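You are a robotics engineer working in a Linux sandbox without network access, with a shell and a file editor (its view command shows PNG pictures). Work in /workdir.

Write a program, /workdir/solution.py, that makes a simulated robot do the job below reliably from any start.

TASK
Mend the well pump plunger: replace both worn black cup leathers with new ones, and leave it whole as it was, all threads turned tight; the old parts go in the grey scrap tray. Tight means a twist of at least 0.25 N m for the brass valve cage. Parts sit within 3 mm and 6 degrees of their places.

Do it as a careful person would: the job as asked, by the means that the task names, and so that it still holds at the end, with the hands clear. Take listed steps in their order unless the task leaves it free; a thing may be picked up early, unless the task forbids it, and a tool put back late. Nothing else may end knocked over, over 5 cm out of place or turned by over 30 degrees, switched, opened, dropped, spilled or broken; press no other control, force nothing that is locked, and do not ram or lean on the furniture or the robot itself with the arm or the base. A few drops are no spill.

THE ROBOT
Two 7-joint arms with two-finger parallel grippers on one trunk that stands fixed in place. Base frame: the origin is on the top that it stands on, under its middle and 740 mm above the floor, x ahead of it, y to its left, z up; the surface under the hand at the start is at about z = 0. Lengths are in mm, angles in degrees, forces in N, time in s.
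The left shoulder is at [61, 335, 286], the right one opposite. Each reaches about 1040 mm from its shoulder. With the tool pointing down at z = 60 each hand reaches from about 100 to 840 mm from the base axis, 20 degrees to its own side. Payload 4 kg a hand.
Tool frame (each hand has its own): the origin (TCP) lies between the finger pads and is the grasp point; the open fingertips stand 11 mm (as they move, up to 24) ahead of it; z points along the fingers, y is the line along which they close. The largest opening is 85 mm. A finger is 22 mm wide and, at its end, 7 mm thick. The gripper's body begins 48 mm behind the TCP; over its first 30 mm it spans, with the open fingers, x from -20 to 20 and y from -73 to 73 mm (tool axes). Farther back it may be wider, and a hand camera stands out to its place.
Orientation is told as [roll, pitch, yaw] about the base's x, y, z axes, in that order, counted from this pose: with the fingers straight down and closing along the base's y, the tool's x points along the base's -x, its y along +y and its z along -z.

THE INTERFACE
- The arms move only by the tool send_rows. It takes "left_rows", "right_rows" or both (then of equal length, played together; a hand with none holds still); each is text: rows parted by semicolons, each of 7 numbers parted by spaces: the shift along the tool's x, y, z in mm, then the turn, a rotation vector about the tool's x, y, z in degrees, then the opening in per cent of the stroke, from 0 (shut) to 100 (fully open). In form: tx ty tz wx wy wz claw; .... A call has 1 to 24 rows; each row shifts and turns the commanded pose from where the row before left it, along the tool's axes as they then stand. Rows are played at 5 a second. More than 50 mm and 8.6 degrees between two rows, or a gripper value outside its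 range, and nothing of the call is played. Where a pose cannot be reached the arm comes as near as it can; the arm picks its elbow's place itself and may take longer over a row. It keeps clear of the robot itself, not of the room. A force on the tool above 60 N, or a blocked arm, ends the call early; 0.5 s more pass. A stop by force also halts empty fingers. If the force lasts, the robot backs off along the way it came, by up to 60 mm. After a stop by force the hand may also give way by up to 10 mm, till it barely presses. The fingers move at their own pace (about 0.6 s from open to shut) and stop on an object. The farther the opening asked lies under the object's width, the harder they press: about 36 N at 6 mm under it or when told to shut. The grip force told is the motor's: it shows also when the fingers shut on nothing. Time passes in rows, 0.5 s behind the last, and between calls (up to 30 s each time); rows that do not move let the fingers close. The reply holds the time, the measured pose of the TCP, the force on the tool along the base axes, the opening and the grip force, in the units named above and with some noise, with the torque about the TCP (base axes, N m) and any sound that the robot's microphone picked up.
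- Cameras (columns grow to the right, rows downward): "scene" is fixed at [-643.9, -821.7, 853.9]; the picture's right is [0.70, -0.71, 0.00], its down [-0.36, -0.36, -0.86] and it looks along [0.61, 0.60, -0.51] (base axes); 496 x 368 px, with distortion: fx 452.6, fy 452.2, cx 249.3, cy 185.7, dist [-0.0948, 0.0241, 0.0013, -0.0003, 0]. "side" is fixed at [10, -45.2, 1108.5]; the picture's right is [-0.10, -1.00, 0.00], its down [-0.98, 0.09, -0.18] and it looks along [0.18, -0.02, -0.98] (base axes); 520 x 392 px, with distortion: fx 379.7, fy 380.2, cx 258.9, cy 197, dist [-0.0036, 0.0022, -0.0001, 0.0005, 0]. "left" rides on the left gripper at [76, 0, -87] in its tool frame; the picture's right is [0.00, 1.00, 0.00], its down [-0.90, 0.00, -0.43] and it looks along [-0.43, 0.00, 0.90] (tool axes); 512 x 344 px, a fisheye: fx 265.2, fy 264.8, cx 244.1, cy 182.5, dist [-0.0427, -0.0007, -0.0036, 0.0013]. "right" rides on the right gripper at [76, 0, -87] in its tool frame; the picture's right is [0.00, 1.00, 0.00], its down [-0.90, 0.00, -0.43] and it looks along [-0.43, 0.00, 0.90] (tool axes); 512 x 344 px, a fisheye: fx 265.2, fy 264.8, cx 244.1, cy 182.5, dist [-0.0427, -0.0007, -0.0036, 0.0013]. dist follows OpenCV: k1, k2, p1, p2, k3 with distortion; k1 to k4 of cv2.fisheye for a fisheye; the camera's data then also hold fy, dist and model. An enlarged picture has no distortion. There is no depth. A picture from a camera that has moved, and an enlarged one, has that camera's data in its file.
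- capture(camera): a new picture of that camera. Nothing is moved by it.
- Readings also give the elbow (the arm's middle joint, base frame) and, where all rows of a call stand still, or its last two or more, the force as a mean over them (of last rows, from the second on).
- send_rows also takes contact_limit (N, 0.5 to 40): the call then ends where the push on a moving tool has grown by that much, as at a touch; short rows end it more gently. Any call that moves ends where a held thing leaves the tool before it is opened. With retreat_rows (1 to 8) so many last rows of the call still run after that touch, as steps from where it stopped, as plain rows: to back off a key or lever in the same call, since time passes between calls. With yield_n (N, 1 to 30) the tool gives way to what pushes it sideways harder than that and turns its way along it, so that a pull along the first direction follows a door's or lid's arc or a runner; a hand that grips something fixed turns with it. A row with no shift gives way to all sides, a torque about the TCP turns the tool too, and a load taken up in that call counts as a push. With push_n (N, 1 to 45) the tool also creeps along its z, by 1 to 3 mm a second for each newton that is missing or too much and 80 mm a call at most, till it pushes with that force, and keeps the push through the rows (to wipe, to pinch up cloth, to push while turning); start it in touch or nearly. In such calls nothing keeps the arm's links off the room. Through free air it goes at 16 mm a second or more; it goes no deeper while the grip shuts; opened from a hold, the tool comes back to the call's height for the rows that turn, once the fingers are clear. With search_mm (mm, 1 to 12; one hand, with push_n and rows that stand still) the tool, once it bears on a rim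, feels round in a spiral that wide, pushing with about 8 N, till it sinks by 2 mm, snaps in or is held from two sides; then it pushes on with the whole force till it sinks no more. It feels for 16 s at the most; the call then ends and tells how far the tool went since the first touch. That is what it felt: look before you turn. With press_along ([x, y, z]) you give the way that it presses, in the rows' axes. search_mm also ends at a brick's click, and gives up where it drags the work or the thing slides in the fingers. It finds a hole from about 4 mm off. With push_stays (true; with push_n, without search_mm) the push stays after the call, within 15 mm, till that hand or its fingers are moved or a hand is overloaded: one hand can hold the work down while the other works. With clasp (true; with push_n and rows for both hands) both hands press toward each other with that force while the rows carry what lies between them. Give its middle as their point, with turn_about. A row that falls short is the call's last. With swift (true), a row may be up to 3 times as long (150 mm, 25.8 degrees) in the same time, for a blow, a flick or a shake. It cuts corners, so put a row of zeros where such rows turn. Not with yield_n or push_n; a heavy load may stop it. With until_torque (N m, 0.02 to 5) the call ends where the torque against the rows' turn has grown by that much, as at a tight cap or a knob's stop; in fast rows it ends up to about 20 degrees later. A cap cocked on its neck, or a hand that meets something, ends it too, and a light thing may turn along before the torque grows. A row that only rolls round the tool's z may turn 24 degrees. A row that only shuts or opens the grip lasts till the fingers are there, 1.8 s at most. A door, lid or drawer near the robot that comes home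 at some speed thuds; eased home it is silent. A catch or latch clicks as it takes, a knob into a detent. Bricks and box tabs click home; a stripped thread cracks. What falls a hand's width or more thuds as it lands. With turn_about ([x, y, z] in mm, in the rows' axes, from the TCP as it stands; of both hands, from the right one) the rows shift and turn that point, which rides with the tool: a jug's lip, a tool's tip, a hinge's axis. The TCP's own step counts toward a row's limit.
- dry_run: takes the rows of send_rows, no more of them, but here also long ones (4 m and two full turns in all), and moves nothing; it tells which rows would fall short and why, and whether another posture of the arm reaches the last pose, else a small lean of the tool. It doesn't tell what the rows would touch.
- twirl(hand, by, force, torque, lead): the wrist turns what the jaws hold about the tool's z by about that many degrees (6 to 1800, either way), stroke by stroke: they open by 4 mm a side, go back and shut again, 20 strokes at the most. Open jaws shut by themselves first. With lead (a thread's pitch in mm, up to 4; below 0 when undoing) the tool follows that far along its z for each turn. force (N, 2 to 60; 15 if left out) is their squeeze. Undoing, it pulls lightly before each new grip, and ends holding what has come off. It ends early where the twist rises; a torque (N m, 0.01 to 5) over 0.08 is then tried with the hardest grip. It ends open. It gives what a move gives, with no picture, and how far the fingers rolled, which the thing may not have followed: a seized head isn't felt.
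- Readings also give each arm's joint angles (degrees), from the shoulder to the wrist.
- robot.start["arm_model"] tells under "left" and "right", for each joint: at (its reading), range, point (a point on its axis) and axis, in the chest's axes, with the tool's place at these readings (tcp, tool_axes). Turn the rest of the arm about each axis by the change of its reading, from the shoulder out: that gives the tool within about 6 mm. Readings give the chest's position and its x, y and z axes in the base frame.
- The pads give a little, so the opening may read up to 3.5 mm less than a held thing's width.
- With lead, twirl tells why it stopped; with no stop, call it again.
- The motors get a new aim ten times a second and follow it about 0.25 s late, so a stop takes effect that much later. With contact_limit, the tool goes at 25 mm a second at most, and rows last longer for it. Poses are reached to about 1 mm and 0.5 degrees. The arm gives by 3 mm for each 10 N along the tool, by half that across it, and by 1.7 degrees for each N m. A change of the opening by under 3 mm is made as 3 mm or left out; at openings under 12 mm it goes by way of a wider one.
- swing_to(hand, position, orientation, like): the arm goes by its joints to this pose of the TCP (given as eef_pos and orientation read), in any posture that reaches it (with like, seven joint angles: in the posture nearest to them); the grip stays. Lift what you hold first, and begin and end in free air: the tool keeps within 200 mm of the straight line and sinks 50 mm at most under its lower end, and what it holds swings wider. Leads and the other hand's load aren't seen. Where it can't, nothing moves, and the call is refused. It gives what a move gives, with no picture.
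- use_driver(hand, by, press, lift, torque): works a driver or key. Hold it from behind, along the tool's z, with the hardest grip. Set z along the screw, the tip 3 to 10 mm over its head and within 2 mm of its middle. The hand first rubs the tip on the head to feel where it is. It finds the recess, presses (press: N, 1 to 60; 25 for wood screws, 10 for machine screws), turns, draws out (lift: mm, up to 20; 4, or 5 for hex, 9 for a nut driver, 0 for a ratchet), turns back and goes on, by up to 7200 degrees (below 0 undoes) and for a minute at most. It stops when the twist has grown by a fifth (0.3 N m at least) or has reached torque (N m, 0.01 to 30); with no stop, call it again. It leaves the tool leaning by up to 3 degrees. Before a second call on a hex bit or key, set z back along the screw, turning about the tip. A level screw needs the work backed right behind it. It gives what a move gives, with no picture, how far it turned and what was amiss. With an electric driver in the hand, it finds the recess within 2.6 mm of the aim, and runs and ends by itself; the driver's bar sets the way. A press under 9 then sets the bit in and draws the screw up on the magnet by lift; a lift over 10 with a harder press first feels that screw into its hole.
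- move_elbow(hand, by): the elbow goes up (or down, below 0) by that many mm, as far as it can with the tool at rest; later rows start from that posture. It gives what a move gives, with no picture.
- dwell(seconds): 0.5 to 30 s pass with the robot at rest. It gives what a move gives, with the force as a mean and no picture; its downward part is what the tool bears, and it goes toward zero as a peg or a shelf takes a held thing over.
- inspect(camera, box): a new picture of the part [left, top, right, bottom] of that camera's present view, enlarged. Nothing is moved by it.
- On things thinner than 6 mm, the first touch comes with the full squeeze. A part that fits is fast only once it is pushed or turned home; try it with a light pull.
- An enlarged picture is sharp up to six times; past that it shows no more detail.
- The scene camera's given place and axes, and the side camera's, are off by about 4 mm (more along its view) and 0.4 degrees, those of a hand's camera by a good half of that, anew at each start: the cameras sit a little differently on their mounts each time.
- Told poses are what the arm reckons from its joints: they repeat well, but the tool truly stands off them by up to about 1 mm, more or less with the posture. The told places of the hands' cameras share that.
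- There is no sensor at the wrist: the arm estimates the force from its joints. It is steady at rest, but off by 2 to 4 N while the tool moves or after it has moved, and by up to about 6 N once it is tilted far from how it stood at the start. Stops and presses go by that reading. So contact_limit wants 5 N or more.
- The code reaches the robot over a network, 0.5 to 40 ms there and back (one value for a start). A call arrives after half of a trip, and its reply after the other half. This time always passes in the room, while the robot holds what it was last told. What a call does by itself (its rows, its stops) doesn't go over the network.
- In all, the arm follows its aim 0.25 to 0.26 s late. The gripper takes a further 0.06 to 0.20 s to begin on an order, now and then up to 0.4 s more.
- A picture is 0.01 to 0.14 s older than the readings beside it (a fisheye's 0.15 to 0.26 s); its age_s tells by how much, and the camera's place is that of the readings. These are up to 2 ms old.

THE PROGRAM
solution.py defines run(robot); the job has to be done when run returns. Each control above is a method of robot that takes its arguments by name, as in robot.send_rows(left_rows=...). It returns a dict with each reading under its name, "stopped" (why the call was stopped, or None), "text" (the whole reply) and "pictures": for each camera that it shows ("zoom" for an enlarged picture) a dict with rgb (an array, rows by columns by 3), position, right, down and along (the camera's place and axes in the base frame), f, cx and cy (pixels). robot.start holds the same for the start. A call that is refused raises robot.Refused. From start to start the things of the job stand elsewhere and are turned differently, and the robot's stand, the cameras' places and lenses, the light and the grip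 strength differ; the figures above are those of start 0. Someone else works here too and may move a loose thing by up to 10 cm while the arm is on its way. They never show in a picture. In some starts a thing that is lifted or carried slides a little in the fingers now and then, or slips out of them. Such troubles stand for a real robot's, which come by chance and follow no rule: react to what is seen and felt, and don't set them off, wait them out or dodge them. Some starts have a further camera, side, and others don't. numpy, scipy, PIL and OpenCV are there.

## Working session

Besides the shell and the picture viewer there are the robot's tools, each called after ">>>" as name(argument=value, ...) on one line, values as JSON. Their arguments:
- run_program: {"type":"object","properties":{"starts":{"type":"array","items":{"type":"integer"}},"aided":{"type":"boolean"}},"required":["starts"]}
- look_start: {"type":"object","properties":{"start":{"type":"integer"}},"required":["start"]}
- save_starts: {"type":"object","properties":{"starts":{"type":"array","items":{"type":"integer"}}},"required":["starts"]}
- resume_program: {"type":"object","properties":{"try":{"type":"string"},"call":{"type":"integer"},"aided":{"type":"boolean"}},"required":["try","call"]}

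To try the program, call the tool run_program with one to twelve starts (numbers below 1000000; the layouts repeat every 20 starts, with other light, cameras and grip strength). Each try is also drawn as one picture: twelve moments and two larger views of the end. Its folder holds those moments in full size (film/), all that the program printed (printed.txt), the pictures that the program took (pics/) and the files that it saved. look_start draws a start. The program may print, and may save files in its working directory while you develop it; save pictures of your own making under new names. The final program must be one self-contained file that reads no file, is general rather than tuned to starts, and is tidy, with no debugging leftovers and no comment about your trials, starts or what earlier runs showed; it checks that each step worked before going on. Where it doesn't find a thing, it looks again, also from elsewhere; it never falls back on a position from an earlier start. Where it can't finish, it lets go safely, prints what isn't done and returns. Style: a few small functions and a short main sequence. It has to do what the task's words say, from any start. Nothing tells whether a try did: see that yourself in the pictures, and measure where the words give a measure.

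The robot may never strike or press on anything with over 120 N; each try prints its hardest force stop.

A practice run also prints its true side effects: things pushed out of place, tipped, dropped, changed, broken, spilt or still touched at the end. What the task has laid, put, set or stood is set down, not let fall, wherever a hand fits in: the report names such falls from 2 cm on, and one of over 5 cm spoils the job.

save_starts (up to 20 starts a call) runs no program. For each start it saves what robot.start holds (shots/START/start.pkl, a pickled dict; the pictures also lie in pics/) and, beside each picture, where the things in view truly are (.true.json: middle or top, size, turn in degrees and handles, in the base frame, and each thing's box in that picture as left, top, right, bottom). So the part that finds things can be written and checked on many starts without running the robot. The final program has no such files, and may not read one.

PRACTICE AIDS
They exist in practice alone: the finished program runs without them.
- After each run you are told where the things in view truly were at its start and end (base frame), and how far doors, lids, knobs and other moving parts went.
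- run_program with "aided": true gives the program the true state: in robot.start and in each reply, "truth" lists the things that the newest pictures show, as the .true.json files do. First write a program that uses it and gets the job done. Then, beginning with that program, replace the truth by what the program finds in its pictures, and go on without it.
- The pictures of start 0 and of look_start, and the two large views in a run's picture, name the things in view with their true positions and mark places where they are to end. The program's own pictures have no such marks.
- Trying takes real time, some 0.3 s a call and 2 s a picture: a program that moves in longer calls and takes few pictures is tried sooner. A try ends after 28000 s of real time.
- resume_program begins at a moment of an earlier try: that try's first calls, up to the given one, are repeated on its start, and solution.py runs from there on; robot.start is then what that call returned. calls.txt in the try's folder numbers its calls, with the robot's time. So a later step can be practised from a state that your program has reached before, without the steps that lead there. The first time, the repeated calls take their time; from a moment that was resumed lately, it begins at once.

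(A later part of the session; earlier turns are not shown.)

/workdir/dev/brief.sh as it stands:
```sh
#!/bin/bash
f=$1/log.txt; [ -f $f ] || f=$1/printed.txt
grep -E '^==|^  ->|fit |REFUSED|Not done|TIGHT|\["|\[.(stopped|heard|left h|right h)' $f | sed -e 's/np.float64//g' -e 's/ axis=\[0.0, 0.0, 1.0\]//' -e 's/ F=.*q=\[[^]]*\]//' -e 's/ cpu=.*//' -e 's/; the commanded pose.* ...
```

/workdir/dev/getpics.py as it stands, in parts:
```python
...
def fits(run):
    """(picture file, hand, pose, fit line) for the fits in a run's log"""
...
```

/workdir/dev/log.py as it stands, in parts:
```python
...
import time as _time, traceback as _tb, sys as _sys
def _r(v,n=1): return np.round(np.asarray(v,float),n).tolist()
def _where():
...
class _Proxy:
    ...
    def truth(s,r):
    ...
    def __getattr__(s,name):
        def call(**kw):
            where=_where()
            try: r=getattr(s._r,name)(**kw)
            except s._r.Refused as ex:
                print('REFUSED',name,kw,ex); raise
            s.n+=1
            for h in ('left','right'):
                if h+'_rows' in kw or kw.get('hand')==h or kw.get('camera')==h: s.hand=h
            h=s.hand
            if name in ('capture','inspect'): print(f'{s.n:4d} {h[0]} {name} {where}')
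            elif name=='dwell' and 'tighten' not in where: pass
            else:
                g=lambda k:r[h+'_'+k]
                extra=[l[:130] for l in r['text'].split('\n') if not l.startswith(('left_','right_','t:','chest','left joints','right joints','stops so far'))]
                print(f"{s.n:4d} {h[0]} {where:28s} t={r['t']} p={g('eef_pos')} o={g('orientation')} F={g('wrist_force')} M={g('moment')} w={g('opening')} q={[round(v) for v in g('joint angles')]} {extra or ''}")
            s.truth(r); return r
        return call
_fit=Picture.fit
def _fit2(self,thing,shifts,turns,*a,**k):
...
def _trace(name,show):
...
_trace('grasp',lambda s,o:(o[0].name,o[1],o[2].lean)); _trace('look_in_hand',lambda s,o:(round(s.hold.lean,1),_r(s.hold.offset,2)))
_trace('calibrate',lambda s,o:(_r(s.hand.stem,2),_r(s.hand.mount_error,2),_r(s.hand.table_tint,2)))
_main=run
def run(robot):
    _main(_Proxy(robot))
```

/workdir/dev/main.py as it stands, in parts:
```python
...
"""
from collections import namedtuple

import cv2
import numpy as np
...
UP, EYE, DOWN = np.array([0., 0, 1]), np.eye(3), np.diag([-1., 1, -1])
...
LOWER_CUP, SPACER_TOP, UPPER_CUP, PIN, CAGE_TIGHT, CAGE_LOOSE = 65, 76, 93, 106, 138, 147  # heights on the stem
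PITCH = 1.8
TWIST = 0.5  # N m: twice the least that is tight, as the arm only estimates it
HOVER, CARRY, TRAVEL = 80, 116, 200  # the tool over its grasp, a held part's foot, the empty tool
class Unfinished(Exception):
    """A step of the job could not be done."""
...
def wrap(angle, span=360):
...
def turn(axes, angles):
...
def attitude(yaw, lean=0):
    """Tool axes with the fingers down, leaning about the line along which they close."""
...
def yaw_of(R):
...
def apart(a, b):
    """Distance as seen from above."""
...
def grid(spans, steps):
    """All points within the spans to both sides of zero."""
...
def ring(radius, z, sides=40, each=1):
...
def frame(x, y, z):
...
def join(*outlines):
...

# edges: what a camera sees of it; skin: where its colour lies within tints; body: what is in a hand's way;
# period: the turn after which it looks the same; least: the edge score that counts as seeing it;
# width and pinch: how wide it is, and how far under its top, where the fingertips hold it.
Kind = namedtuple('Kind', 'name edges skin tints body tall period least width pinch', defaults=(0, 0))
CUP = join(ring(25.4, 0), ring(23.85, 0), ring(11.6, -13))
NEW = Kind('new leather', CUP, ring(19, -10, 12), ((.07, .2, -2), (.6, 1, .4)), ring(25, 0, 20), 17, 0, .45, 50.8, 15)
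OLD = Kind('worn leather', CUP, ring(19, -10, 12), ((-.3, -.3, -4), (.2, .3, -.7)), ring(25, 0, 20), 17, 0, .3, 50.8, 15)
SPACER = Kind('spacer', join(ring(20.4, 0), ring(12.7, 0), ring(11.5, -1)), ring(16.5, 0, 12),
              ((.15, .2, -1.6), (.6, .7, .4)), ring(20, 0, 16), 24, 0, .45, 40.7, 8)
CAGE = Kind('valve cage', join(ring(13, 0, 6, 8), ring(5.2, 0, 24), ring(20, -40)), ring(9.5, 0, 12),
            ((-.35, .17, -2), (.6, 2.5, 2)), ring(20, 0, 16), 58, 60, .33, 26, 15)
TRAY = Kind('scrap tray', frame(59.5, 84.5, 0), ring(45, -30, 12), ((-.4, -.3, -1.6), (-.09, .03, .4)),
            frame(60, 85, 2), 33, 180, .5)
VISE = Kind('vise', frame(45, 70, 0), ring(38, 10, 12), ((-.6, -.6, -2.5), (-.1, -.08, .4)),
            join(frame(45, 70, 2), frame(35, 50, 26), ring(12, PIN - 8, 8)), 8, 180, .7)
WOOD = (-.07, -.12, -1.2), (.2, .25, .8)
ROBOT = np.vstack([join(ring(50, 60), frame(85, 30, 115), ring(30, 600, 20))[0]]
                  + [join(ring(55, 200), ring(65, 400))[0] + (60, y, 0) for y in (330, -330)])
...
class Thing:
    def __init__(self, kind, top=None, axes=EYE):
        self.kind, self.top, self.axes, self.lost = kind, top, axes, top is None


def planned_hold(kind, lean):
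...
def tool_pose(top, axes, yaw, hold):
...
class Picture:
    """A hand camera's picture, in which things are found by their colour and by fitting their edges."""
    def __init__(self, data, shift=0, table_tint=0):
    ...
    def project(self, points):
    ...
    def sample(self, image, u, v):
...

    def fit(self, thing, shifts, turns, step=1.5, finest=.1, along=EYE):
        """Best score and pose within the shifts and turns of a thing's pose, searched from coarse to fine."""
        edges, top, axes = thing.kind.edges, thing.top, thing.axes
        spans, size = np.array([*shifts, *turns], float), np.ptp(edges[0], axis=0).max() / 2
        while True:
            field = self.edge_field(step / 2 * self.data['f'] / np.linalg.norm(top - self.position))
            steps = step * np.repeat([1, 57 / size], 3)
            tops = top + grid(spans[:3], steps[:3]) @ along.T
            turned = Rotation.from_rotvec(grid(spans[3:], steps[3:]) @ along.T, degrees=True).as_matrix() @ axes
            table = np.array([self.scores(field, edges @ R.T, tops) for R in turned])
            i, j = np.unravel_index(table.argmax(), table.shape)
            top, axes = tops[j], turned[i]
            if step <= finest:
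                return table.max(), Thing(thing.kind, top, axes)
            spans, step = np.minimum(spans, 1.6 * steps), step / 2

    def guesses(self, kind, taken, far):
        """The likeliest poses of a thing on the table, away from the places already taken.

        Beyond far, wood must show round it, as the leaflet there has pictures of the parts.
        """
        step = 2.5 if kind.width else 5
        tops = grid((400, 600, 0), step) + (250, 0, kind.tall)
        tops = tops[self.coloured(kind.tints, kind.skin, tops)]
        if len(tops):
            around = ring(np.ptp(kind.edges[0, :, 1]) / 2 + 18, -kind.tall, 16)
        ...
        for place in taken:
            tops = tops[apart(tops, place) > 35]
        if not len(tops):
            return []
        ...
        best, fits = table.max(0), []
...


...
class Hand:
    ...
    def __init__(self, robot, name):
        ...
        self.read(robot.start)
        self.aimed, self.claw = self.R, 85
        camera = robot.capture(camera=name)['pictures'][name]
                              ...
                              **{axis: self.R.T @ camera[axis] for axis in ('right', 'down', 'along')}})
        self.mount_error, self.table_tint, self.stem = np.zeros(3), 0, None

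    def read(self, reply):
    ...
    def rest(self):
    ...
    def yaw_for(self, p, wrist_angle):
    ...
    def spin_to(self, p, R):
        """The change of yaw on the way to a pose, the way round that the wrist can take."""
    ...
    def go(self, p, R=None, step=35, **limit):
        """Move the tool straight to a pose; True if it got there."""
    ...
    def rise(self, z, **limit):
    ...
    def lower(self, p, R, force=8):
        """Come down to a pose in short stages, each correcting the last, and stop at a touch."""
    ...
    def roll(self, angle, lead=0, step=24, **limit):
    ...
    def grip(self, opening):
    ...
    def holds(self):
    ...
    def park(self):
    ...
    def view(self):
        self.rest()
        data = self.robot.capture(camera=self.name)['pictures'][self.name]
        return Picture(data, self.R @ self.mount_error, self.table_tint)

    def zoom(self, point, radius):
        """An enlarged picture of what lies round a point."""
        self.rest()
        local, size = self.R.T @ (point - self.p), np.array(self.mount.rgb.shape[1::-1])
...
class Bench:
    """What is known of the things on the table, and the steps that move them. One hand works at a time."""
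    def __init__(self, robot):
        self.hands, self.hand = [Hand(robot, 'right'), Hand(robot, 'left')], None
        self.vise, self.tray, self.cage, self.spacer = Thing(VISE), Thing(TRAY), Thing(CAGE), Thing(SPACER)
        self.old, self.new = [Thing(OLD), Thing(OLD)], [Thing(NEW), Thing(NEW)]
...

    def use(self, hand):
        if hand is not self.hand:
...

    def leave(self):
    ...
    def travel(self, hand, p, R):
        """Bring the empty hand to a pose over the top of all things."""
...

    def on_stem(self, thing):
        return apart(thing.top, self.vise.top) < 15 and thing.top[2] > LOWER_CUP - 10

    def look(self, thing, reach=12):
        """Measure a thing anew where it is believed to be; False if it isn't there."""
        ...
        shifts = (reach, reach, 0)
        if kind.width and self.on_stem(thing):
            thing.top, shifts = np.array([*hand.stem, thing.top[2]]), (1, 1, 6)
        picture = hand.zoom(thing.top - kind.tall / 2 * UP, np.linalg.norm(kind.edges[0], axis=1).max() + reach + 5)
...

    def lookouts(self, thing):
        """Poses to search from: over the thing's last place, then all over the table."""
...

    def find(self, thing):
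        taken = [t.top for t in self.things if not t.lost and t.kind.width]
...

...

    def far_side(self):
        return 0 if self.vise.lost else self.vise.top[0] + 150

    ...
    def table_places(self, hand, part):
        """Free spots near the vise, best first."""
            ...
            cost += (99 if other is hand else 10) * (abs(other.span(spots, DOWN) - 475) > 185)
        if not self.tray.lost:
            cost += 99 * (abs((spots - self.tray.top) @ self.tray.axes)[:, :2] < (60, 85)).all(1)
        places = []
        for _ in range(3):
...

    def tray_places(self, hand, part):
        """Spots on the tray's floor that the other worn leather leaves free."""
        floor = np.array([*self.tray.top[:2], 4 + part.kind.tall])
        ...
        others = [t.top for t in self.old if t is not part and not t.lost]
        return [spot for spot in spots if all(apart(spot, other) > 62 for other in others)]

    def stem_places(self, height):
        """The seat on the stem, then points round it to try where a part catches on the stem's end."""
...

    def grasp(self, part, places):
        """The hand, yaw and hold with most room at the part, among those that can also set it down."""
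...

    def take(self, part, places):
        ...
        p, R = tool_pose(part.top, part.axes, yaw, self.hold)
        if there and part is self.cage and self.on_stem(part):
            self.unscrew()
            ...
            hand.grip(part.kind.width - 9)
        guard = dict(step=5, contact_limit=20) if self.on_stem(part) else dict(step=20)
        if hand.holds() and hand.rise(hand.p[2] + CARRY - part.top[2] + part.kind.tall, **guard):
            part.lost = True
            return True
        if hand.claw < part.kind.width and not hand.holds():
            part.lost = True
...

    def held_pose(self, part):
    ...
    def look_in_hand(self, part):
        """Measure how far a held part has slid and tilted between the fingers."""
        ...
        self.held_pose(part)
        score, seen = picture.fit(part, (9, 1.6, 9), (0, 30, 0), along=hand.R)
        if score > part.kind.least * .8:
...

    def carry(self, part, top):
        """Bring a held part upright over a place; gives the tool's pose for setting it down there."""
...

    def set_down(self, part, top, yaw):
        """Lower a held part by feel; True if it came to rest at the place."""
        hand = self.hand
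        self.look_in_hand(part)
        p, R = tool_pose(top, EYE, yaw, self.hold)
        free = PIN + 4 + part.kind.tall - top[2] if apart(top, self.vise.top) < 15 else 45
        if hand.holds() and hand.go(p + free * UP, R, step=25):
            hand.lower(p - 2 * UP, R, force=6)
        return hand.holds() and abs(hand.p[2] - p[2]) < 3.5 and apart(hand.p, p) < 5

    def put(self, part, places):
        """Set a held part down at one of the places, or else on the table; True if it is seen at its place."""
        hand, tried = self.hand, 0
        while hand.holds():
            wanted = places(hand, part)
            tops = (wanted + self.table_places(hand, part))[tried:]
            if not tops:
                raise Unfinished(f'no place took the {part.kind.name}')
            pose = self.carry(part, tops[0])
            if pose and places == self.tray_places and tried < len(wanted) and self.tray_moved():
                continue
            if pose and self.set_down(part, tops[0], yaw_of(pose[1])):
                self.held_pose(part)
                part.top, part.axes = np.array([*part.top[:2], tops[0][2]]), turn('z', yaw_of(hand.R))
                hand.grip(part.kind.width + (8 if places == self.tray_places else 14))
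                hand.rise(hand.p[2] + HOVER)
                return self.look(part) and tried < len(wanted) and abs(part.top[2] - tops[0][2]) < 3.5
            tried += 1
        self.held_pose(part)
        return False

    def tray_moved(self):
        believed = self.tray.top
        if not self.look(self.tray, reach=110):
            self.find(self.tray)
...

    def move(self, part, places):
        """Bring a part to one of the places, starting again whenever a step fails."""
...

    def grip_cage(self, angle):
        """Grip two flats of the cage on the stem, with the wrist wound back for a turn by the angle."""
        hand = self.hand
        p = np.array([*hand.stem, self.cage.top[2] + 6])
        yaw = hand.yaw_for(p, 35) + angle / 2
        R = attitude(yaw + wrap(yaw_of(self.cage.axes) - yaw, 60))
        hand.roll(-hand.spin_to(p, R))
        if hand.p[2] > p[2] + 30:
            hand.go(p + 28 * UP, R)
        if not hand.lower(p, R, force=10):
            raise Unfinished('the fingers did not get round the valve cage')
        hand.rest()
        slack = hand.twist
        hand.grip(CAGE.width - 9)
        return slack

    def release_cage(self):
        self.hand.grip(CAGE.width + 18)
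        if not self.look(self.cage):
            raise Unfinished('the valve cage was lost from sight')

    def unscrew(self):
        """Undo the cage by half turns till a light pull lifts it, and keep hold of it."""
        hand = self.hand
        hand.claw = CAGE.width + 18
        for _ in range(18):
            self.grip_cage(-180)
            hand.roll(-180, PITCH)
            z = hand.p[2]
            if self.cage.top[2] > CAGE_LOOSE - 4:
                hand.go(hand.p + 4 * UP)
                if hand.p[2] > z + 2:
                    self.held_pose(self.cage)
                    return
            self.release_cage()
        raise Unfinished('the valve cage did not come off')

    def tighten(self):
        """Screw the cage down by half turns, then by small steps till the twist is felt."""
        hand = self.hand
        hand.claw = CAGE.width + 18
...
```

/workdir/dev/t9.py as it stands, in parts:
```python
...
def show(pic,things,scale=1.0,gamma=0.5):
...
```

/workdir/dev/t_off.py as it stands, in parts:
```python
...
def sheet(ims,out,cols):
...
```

```bash
cd /workdir && cp dev/main.py dev/main_011.py && python3 - <<'EOF'
import re
s=open('dev/main.py').read()
def rep(a,b,n=1):
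    global s
    assert s.count(a)==n,(s.count(a),a)
    s=s.replace(a,b)
def block(start,end,new):
    global s
    i=s.index(start); j=s.index(end,i) if end else len(s)
    s=s[:i]+new+s[j:]
rep("from collections import namedtuple\n","from collections import namedtuple\nfrom contextlib import suppress\n")
rep("TWIST = 0.5  # N m: twice the least that is tight, as the arm only estimates it","TWIST = 0.4  # N m: well over the least that is tight, as the arm only estimates it")
block("# edges: what a camera","WOOD =",'''# edges: what a camera sees of it; skin: where its colour lies within tints; body: what is in a hand's way;
# period: the turn after which it looks the same; least: the edge score that counts as seeing it;
# width and pinch: how wide it is, and how far under its top, where the fingertips hold it; rough: how true its edges are.
Kind = namedtuple('Kind', 'name edges skin tints body tall period least width pinch rough', defaults=(0, 0, .1))
NEW = Kind('new leather', join(ring(25.4, 0), ring(23.85, 0), ring(11.6, -13)), ring(19, -10, 12),
           ((.07, .2, -2), (.6, 1, .4)), ring(25, 0, 20), 17, 0, .45, 50.8, 15)
OLD = Kind('worn leather', join(ring(25.2, -2), ring(11.6, -13)), ring(19, -10, 12),
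           ((-.14, -.14, -4), (.2, .3, -.7)), ring(25, 0, 20), 17, 0, .36, 50.8, 15, .75)
SPACER = Kind('spacer', join(ring(20.4, 0), ring(12.7, 0), ring(11.5, -1)), ring(16.5, 0, 12),
              ((.15, .2, -1.6), (.6, .7, .4)), ring(20, 0, 16), 24, 0, .45, 40.7, 8)
CAGE = Kind('valve cage', join(ring(13, 0, 6, 8), ring(5.2, 0, 24), ring(20, -40)), ring(9.5, 0, 12),
            ((-.35, .17, -2), (.6, 2.5, 2)), ring(20, 0, 16), 58, 60, .33, 26, 15)
TRAY = Kind('scrap tray', frame(59.5, 84.5, 0), ring(45, -30, 12), ((-.4, -.16, -1.6), (-.12, -.02, .4)),
            frame(60, 85, 2), 33, 180, .36, rough=.75)
VISE = Kind('vise', frame(45, 70, 0), ring(38, 10, 12), ((-.6, -.6, -2.5), (-.1, -.08, .4)),
            join(frame(45, 70, 2), frame(35, 50, 26), ring(12, PIN - 8, 8)), 8, 180, .6)
''')
rep('''    def __init__(self, kind, top=None, axes=EYE):
        self.kind, self.top, self.axes, self.lost = kind, top, axes, top is None''','''    def __init__(self, kind, top=None, axes=EYE, seat=None):
        self.kind, self.top, self.axes, self.seat, self.lost = kind, top, axes, seat, top is None''')
rep("def fit(self, thing, shifts, turns, step=1.5, finest=.1, along=EYE):","def fit(self, thing, shifts, turns, step=1.5, finest=0, along=EYE):")
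rep("            if step <= finest:\n","            if step <= max(finest, thing.kind.rough):\n")
rep('''        """The likeliest poses of a thing on the table, away from the places already taken.
''','''        """The likeliest poses of a thing on the table, other than in line with the places already taken.
''')
rep('''            tops = tops[apart(tops, place) > 35]
''','''            ray = place - self.position
            tops = tops[apart(tops, place + ray * (kind.tall - place[2]) / ray[2]) > 35]
''')
rep("self.mount_error, self.table_tint, self.stem = np.zeros(3), 0, None","self.mount_error, self.table_tint, self.stem = np.zeros(3), None, None")
rep('''        data = self.robot.capture(camera=self.name)['pictures'][self.name]
        return Picture(data, self.R @ self.mount_error, self.table_tint)
''','''        data = self.robot.capture(camera=self.name)['pictures'][self.name]
        if self.table_tint is None:
            picture, table = Picture(data), grid((140, 250, 0), 10) + (230, self.p[1], 0)
            self.table_tint = np.median(picture.sample(picture.tints, *picture.project(table[None]))[0], 0)
        return Picture(data, self.R @ self.mount_error, self.table_tint)
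''')
block("        self.vise, self.tray, self.cage, self.spacer = Thing","    def use(",'''        self.vise, self.tray = Thing(VISE), Thing(TRAY)
        self.cage, self.spacer = Thing(CAGE, seat=CAGE_LOOSE), Thing(SPACER, seat=SPACER_TOP)
        self.old = [Thing(OLD, seat=UPPER_CUP), Thing(OLD, seat=LOWER_CUP)]
        self.new = [Thing(NEW, seat=LOWER_CUP), Thing(NEW, seat=UPPER_CUP)]
        self.things = [self.vise, self.tray, self.cage, self.spacer, *self.old, *self.new]
        self.held, self.hold, self.misses = None, None, []

''')
block("    def on_stem(self, thing):","    def look(",'''    def on_stem(self, top):
        return not self.vise.lost and apart(top, self.vise.top) < 15 and top[2] > LOWER_CUP - 10

    def in_tray(self, tops):
        return (abs((tops - self.tray.top) @ self.tray.axes)[..., :2] < (60, 85)).all(-1)

''')
rep("if kind.width and self.on_stem(thing):","if kind.width and self.on_stem(thing.top):")
rep("if there and part is self.cage and self.on_stem(part):","if there and part is self.cage and self.on_stem(part.top):")
rep("if self.on_stem(part) else dict(step=20)","if self.on_stem(part.top) else dict(step=20)")
block("    def find(self, thing):","    def far_side(",'''    def sightings(self, thing):
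        """Where a thing may be: on the stem if it was lost near it, or wherever a lookout shows its like."""
        near_stem = thing.seat and thing.top is not None and apart(thing.top, self.vise.top) < 60
        taken = [t.top for t in self.things if not t.lost and t.kind.width]
        if not self.vise.lost:
            taken.append(self.vise.top + LOWER_CUP * UP)
        for hand, p, R in self.lookouts(thing):
            if not hand.holds():
                hand.claw = 85
            self.travel(hand, p, R)
            if near_stem:
                yield Thing(thing.kind, np.array([*hand.stem, thing.seat]))
            yield from hand.view().guesses(thing.kind, taken, self.far_side())

    def find(self, thing):
        """Search for a thing. The vise is told from its picture on the leaflet by the cage that stands over it."""
        for guess in self.sightings(thing):
            if self.look(Thing(CAGE, np.array([*guess.top[:2], CAGE_TIGHT])) if thing is self.vise else guess):
                thing.top, thing.axes, thing.lost = guess.top, guess.axes, False
                return
        raise Unfinished(f'the {thing.kind.name} was not found')

    def calibrate(self):
        """See the cage from three sides, which gives the stem's axis and the error of the camera's given place."""
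        hand, rows, seen = self.hand, [], []
        above = np.array([*self.vise.top[:2], TRAVEL])
        for wrist_angle in -50, 130, 40, -5, 85:
            self.travel(hand, above, attitude(hand.yaw_for(above, wrist_angle)))
            guess = Thing(CAGE, np.array([*above[:2], CAGE_TIGHT]))
            picture = hand.zoom(guess.top - 8 * UP, 36)
            score, cage = picture.fit(guess, (12, 12, 9), (0, 0, 30))
            if score > CAGE.least:
                rows.append(np.c_[EYE[:, :2], -hand.R])
                seen.append((cage.top, cage.top - picture.position))
            if len(seen) == 3:
                break
        else:
            raise Unfinished('the valve cage was not seen on the plunger')
        height = np.mean([top[2] for top, _ in seen])
        tops = [top + ray * (height - top[2]) / ray[2] - CAGE_TIGHT * UP for top, ray in seen]
        solved = np.linalg.lstsq(np.vstack(rows), np.concatenate(tops), rcond=None)[0]
        hand.stem, hand.mount_error = solved[:2], solved[2:]
        self.vise.top[:2] = hand.stem

    def survey(self):
        for hand in self.hands:
            hand.rise(380)
            hand.park()
        for hand, sought in zip(self.hands, ([self.vise, self.tray], self.new)):
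            self.use(hand)
            for thing in sought:
                self.find(thing)
            self.use(hand)
            self.calibrate()
            for part in self.cage, self.spacer, *self.old:
                part.top, part.lost = np.array([*hand.stem, CAGE_TIGHT if part is self.cage else part.seat]), False

''')
rep('''        if not self.tray.lost:
            cost += 99 * (abs((spots - self.tray.top) @ self.tray.axes)[:, :2] < (60, 85)).all(1)
''','''        cost += 99 * self.in_tray(spots)
''')
block("    def stem_places(self, height):","    def grasp(",'''    def stem_places(self, hand, part):
        """The seat on the stem, then points round it to try where a part catches on the stem's end."""
        shifts = [(0, 0), (0, 0)] + [turn('z', 137 * k)[:2, 0] * (.8 + .15 * k) for k in range(8)]
        return [np.array([*hand.stem + shift, part.seat]) for shift in shifts]

''')
rep("            part.lost = True\n            return True\n","            self.held, part.lost = part, True\n            return True\n")
rep("score, seen = picture.fit(part, (9, 1.6, 9), (0, 30, 0), along=hand.R)","part.top = part.top + 8 * UP\n        score, seen = picture.fit(part, (9, 1.6, 18), (0, 30, 0), along=hand.R)")
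block("    def set_down(self, part, top, yaw):","    def move(",'''    def set_down(self, part, top, yaw):
        """Lower a held part by feel; True if it came to rest at the place.

        Where it has slid up between the fingers, these may touch down just before it.
        """
        hand = self.hand
        self.look_in_hand(part)
        p, R = tool_pose(top, EYE, yaw, self.hold)
        highest = max(p[2], tool_pose(top, EYE, yaw, planned_hold(part.kind, self.hold.lean))[0][2]) + 3.5
        free = PIN + 4 + part.kind.tall - top[2] if self.on_stem(top) else 45
        if hand.holds() and hand.go(p + free * UP, R, step=25):
            hand.lower(p - 10 * UP, R, force=6)
        return hand.holds() and hand.p[2] < highest and apart(hand.p, p) < 5

    def put(self, part, places):
        """Set a held part down at one of the places, or else on the table; True if it is seen at its place."""
        hand, scrap = self.hand, places == self.tray_places
        if scrap and self.carry(part, places(hand, part)[0]) and not self.look(self.tray, reach=110):
            self.find(self.tray)
        wanted = places(hand, part)
        for tried, top in enumerate(wanted + self.table_places(hand, part)):
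            pose = hand.holds() and self.carry(part, top)
            down = pose and self.set_down(part, top, yaw_of(pose[1]))
            self.held_pose(part)
            if down:
                part.top, part.axes = np.array([*part.top[:2], top[2]]), turn('z', yaw_of(hand.R))
                hand.grip(part.kind.width + (8 if scrap else 14))
                hand.rise(hand.p[2] + HOVER)
                return self.look(part) and tried < len(wanted) and abs(part.top[2] - top[2]) < 4.5
            if not hand.holds():
                return False
        raise Unfinished(f'no place took the {part.kind.name}')

''')
block("    def grip_cage(self, angle):",None,'''    def grip_cage(self, angle):
        """Grip two flats of the cage on the stem, with the wrist wound back for a turn by the angle."""
        hand = self.hand
        hand.claw = CAGE.width + 18
        p = np.array([*hand.stem, self.cage.top[2] + 6])
        yaw = hand.yaw_for(p, 35) + angle / 2
        R = attitude(yaw + wrap(yaw_of(self.cage.axes) - yaw, 60))
        hand.roll(-hand.spin_to(p, R))
        if hand.p[2] > p[2] + 30:
            hand.go(p + 28 * UP, R)
        if hand.lower(p, R, force=10):
            hand.rest()
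            hand.slack = hand.twist
            hand.grip(CAGE.width - 9)
        return hand.holds()

    def release_cage(self):
        hand = self.hand
        hand.grip(CAGE.width + 18)
        self.cage.axes = turn('z', yaw_of(hand.R))
        if not (self.look(self.cage) or hand.rise(hand.p[2] + 40) and self.look(self.cage)):
            raise Unfinished('the valve cage was lost from sight')

    def unscrew(self):
        """Undo the cage by half turns till a light pull lifts it, and keep hold of it."""
        hand = self.hand
        for _ in range(20):
            if self.grip_cage(-180):
                hand.roll(-180, PITCH)
                z = hand.p[2]
                if self.cage.top[2] > CAGE_LOOSE - 4:
                    hand.go(hand.p + 4 * UP)
                    if hand.p[2] > z + 2:
                        return self.held_pose(self.cage)
            self.release_cage()
        raise Unfinished('the valve cage did not come off')

    def twist_home(self):
        """Turn on by small steps; True once the twist is felt, or is so great that it prises the jaws apart."""
        hand, opening = self.hand, self.hand.opening
        for _ in range(10):
            hand.roll(2)
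            hand.rest()
            if hand.twist - hand.slack > (TWIST if hand.opening < opening + 1 else .75 * TWIST):
                return True
        return False

    def screw_on(self):
        """Screw the cage down by half turns; True if it got tight at its proper height."""
        hand = self.hand
        for _ in range(20):
            tight = False
            if self.grip_cage(180):
                hand.go(hand.p - 1.5 * UP)
                near = self.cage.top[2] < CAGE_TIGHT + 2.5
                tight = not hand.roll(180, PITCH, step=4 if near else 8, until_torque=.3) and self.twist_home()
            self.release_cage()
            if tight:
                return abs(self.cage.top[2] - CAGE_TIGHT) < 3
        return False

    def fit_cage(self):
        for _ in range(3):
            self.move(self.cage, self.stem_places)
            if self.screw_on():
                return
        raise Unfinished('the valve cage did not screw down tight')

    def check_scrap(self):
        """See that both worn leathers still lie in the tray, and fetch any that doesn't."""
        self.find(self.tray)
        for part in self.old:
            if not self.look(part):
                self.find(part)
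            if not self.in_tray(part.top):
                self.move(part, self.tray_places)

    def let_go(self):
        if self.hand and self.hand.holds():
            with suppress(Unfinished):
                self.put(self.held, self.table_places)
            self.hand.grip(85)


def run(robot):
    bench = Bench(robot)
    try:
        bench.survey()
        bench.move(bench.cage, bench.table_places)
        bench.move(bench.old[0], bench.tray_places)
        bench.move(bench.spacer, bench.table_places)
        bench.move(bench.old[1], bench.tray_places)
        for part in bench.new[0], bench.spacer, bench.new[1]:
            bench.move(part, bench.stem_places)
        bench.fit_cage()
        bench.check_scrap()
    except (Unfinished, robot.Refused) as trouble:
        print('The plunger is not mended:', trouble)
        bench.let_go()
    with suppress(robot.Refused):
        bench.leave()
''')
rep("self.aimed, self.claw = self.R, 85","self.aimed, self.claw, self.slack = self.R, 85, 0")
open('dev/main.py','w').write(s)

l=open('dev/log.py').read()
l=l.replace("def _r(v","_out=open('log.txt','w'); _print=print\ndef print(*a):\n    _print(*a,file=_out,flush=True)\n    if a and 'not mended' in str(a[0]): _print(*a)\nclass _Over(BaseException): pass\ndef _r(v",1)
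l=l.replace("'tighten' not in where","'twist_home' not in where")
l=l.replace("            s.truth(r); return r","            s.truth(r)\n            if r.get('t',0)>1100: raise _Over()\n            return r")
l=l.replace("_trace('calibrate'","_trace('screw_on',lambda s,o:o); _trace('twist_home',lambda s,o:(o,s.hand.twist,s.hand.slack,s.hand.opening)); _trace('check_scrap',lambda s,o:[(_r(p.top),bool(s.in_tray(p.top))) for p in s.old])\n_trace('calibrate'")
l=l.replace("    _main(_Proxy(robot))","    try: _main(_Proxy(robot))\n    except _Over: _print('OVER TIME')\n    except Exception: print(_tb.format_exc()); raise")
open('dev/log.py','w').write(l)
EOF
sed -i 's/Not done|TIGHT/not mended|Error|OVER/' dev/brief.sh; python3 -c "import sys; sys.path.insert(0,'dev'); import main"; grep -n "def holds" -A2 dev/main.py
```

```text
307:    def holds(self):
308-        return self.opening > self.claw + 3
309-
```

```bash
cd /workdir && python3 - <<'EOF'
s=open('dev/main.py').read()
def rep(a,b,n=1):
    global s
    assert s.count(a)==n,(s.count(a),a)
    s=s.replace(a,b)
rep('"""Spots on the tray\'s floor that the other worn leather leaves free."""','"""Spots on the tray\'s floor, first those that the other worn leather leaves free."""')
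rep("return [spot for spot in spots if all(apart(spot, other) > 62 for other in others)]","return sorted(spots, key=lambda spot: any(apart(spot, other) < 62 for other in others))[:6]")
rep("(1, 1, 6)","(1, 1, 9)")
open('dev/main.py','w').write(s)
EOF
cat > dev/t12.py <<'EOF'
import sys; sys.path.insert(0,'/workdir/dev')
from t9 import *
K={k.name:k for k in (NEW,OLD,SPACER,CAGE,TRAY,VISE)}
ims=[]
for s in (24,36,37):
    F=[f for f in fits(f'runs/011_start{s}') if 'look_in_hand' in f['where']][:8 if s!=37 else 3]
    for f in F:
        pic,p,R=picture(f); k=K[f['kind']]; t=time.process_time()
        sc,seen=pic.fit(Thing(k,np.array(f['start'])+8*UP,turn('z',yaw_of(R))),(9,1.6,18),(0,30,0),along=R)
        print(f['file'],k.name,f['start'],f['top'],f['score'],'->',np.round(seen.top,1),np.round(seen.axes[:,2],2),round(sc,2),round(time.process_time()-t,1))
        ims.append(show(pic,[seen],.6))
sheet(ims,'pics/a.png',5)
# tray in the wide pictures taken while holding, and in searches
for s in (24,36,37):
    F=[f for f in fits(f'runs/011_start{s}') if f['kind']=='scrap tray' and 'tray_moved' in f['where']][:3]
    for f in F:
        pic,p,R=picture(f); t=time.process_time()
        sc,seen=pic.fit(Thing(TRAY,np.array(f['start'])),(110,110,0),(0,0,30),5.5)
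        print(f['file'],f['start'],f['top'],f['score'],'->',np.round(seen.top,1),round(sc,2),round(time.process_time()-t,1))
        sc,seen=pic.fit(Thing(TRAY,np.array(f['start'])+(-200,-160,0)),(110,110,0),(0,0,30),5.5); print('   false',np.round(seen.top,1),round(sc,2))
    seenf=set()
    for f in fits(f'runs/011_start{s}'):
        if f['kind']=='scrap tray' and f['where'].startswith('view<find'):
            key=tuple(np.round(np.array(f['pose'][0])/30))
            if key in seenf: continue
            seenf.add(key); pic,p,R=picture(f)
            c=np.array([*f['cal'][f['hand']][0],73])
            G=pic.guesses(TRAY,[c],c[0]+150)
            print('  search',f['pose'][0],[(np.round(g.top[:2]).tolist(),round(float(pic.fit(g,(4,4,0),(0,0,6))[0]),2)) for g in G])
EOF
python3 dev/t12.py
```

```text
runs/011_start24/pics/166_zoom.png valve cage [270.4, 134.8, 173.2] [270.3, 137.4, 171.4] 0.62 -> [270.3 137.5 171.3] [0.   0.04 1.  ] 0.62 0.3
runs/011_start24/pics/470_zoom.png worn leather [220.7, -214.3, 133.3] [225.4, -209.7, 139.2] 0.22 -> [ 224.1 -208.4  151. ] [0.06 0.1  0.99] 0.79 0.2
runs/011_start24/pics/492_zoom.png spacer [298.6, -105.1, 140.7] [299.1, -105.4, 138.9] 0.92 -> [ 299.2 -105.3  138.8] [-0. -0.  1.] 0.92 0.4
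runs/011_start36/pics/187_zoom.png valve cage [189.3, -84.6, 173.9] [190.2, -83.0, 171.4] 0.63 -> [190.2 -83.  171.5] [0.01 0.01 1.  ] 0.63 0.3
runs/011_start36/pics/490_zoom.png worn leather [318.9, -312.6, 132.4] [318.7, -315.5, 136.1] 0.21 -> [ 317.8 -314.6  159.1] [-0.07 -0.13  0.99] 0.71 0.2
runs/011_start36/pics/512_zoom.png spacer [368.6, 34.3, 140.1] [368.4, 34.7, 139.2] 0.83 -> [368.4  34.4 138.7] [-0.    0.01  1.  ] 0.82 0.4
runs/011_start36/pics/814_zoom.png worn leather [319.8, -385.6, 133.3] [319.0, -387.1, 137.8] 0.2 -> [ 318.6 -387.5  159.3] [-0.06 -0.1   0.99] 0.7 0.2
runs/011_start36/pics/851_zoom.png new leather [310.1, -98.9, 132.1] [309.1, -99.3, 130.8] 0.88 -> [309.1 -99.3 130.8] [0. 0. 1.] 0.87 0.4
runs/011_start36/pics/874_zoom.png spacer [309.9, -100.2, 138.5] [309.5, -101.1, 136.6] 0.83 -> [ 309.5 -101.9  135.5] [0.   0.03 1.  ] 0.78 0.4
runs/011_start36/pics/896_zoom.png new leather [308.8, -99.7, 133.9] [308.9, -100.4, 138.6] 0.8 -> [ 308.9 -100.4  138.5] [0.   0.01 1.  ] 0.8 0.3
runs/011_start36/pics/918_zoom.png valve cage [310.4, -99.9, 174.5] [310.5, -100.7, 172.3] 0.69 -> [ 310.4 -100.6  172.3] [0. 0. 1.] 0.69 0.4
runs/011_start37/pics/185_zoom.png valve cage [189.1, 49.5, 174.3] [189.0, 51.6, 172.0] 0.6 -> [189.   51.8 171.7] [0.01 0.04 1.  ] 0.59 0.3
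runs/011_start37/pics/2056_zoom.png worn leather [354.9, 184.2, 132.3] [355.8, 187.4, 142.3] 0.15 -> [359.2 177.1 159.8] [ 0.16 -0.28  0.95] 0.71 0.2
runs/011_start37/pics/2092_zoom.png worn leather [354.0, 185.3, 132.4] [353.3, 185.7, 130.2] 0.43 -> [351.8 187.5 127.6] [-0.07  0.13  0.99] 0.63 0.2
runs/011_start24/pics/195_left.png [220.0, -250.0, 33.0] [222.5, -250.0, 33.0] 0.56 -> [ 222.8 -250.    33. ] 0.56 0.3
   false [ -68.  -336.4   33. ] 0.22
runs/011_start24/pics/195_left.png [420.0, -220.0, 33.0] [420.0, -220.0, 33.0] 0.58 -> [ 420. -220.   33.] 0.58 0.3
   false [ 222.1 -266.6   33. ] 0.45
runs/011_start24/pics/195_left.png [460.0, -245.0, 33.0] [461.9, -243.1, 33.0] 0.47 -> [ 540.4 -216.1   33. ] 0.52 0.4
   false [ 222.2 -283.3   33. ] 0.26
  search [270.3, -90.2, 399.9] [([219.0, -248.0], 0.82), ([219.0, -212.0], 0.35), ([254.0, -272.0], 0.3), ([219.0, -282.0], 0.31)]
  search [220.7, -252.1, 299.3] [([222.0, -250.0], 0.56), ([462.0, -243.0], 0.47), ([275.0, -242.0], 0.37), ([186.0, -274.0], 0.3)]
  search [270.7, 91.2, 398.8] [([-24.0, 494.0], 0.29)]
  search [268.1, 280.2, 400.4] []
  search [270.0, -30.3, 400.1] [([224.0, -251.0], 0.86), ([224.0, -215.0], 0.42), ([260.0, -275.0], 0.33), ([224.0, -284.0], 0.33)]
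  search [450.0, -83.7, 299.6] [([224.0, -251.0], 0.57), ([224.0, -163.0], 0.39), ([276.0, -225.0], 0.35), ([224.0, -220.0], 0.34)]
  search [225.2, -247.3, 299.6] [([222.0, -250.0], 0.61), ([485.0, -248.0], 0.5), ([254.0, -274.0], 0.31), ([191.0, -249.0], 0.28)]
runs/011_start36/pics/219_right.png [320.0, -350.0, 33.0] [321.2, -348.1, 33.0] 0.65 -> [ 321.4 -347.9   33. ] 0.65 0.4
   false [ 141.3 -428.2   33. ] 0.32
runs/011_start36/pics/219_right.png [360.0, -325.0, 33.0] [359.4, -325.0, 33.0] 0.31 -> [ 321.5 -348.4   33. ] 0.66 0.4
   false [ 151.8 -456.1   33. ] 0.32
runs/011_start36/pics/219_right.png [360.0, -370.0, 33.0] [358.8, -372.5, 33.0] 0.31 -> [ 321.5 -348.    33. ] 0.65 0.5
   false [ 252.8 -641.4   33. ] 0.44
  search [269.9, -90.2, 400.6] [([319.0, -347.0], 0.88), ([319.0, -316.0], 0.66), ([319.0, -374.0], 0.37), ([367.0, -322.0], 0.3)]
  search [318.9, -353.0, 299.6] [([321.0, -348.0], 0.65), ([321.0, -266.0], 0.32), ([359.0, -325.0], 0.31), ([359.0, -372.0], 0.31)]
runs/011_start37/pics/213_left.png [320.0, -200.0, 33.0] [320.6, -198.8, 33.0] 0.6 -> [ 320.7 -198.6   33. ] 0.6 0.4
   false [ 203.9 -250.    33. ] 0.31
runs/011_start37/pics/213_left.png [-80.0, 120.0, 33.0] [-78.1, 119.4, 33.0] 0.36 -> [-78.6 119.3  33. ] 0.36 0.4
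   false [-170.  -149.3   33. ] 0.19
runs/011_start37/pics/213_left.png [320.0, -160.0, 33.0] [320.6, -158.8, 33.0] 0.28 -> [ 320.7 -199.2   33. ] 0.6 0.4
   false [  41.6 -201.1   33. ] 0.39
  search [269.5, -89.8, 399.8] [([321.0, -198.0], 0.79), ([321.0, -224.0], 0.37), ([321.0, -164.0], 0.35), ([352.0, -223.0], 0.28)]
  search [322.3, -201.3, 299.6] [([321.0, -199.0], 0.6), ([321.0, -159.0], 0.28), ([321.0, -231.0], 0.25)]
  search [269.8, 89.7, 402.1] [([321.0, -191.0], 0.34), ([592.0, -61.0], 0.28), ([346.0, -166.0], 0.26)]
  search [269.4, 280.1, 399.6] []
  search [562.8, 52.3, 155.7] []
  search [270.1, -29.8, 399.3] [([321.0, -198.0], 0.74), ([321.0, -164.0], 0.37), ([321.0, -231.0], 0.3)]
  search [616.1, 260.9, 300.7] [([322.0, -156.0], 0.47), ([323.0, -196.0], 0.37), ([298.0, -176.0], 0.35), ([376.0, -172.0], 0.39)]
```

View /workdir/pics/a.png

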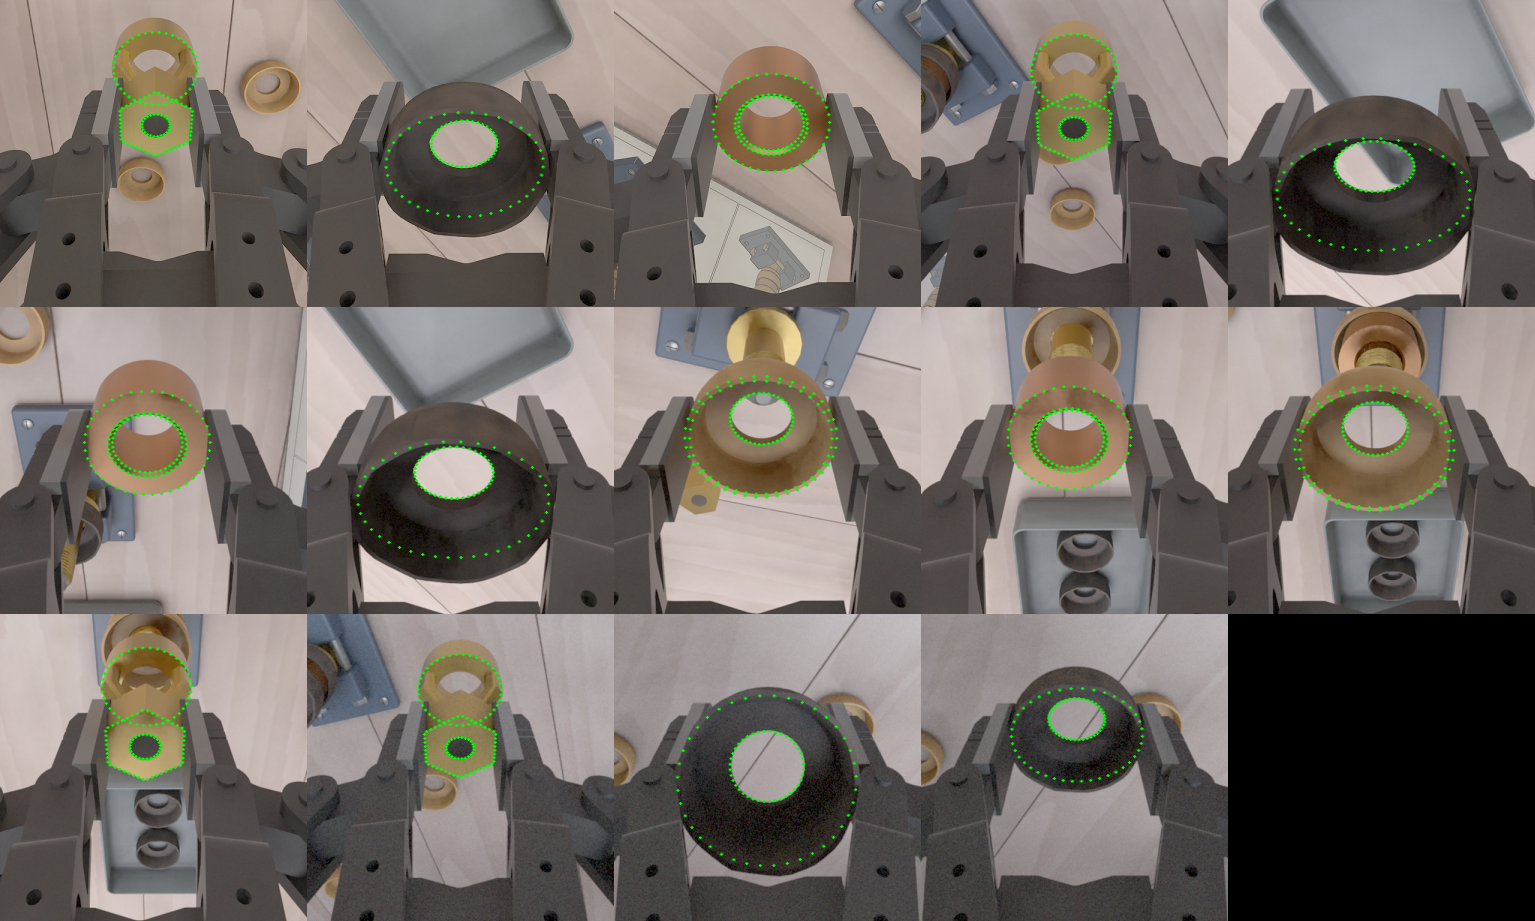

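```bash
cd /workdir && cat dev/main.py dev/log.py > solution.py && python3 -c "import solution" && rm -f log.txt
```

```text
(no output)
```

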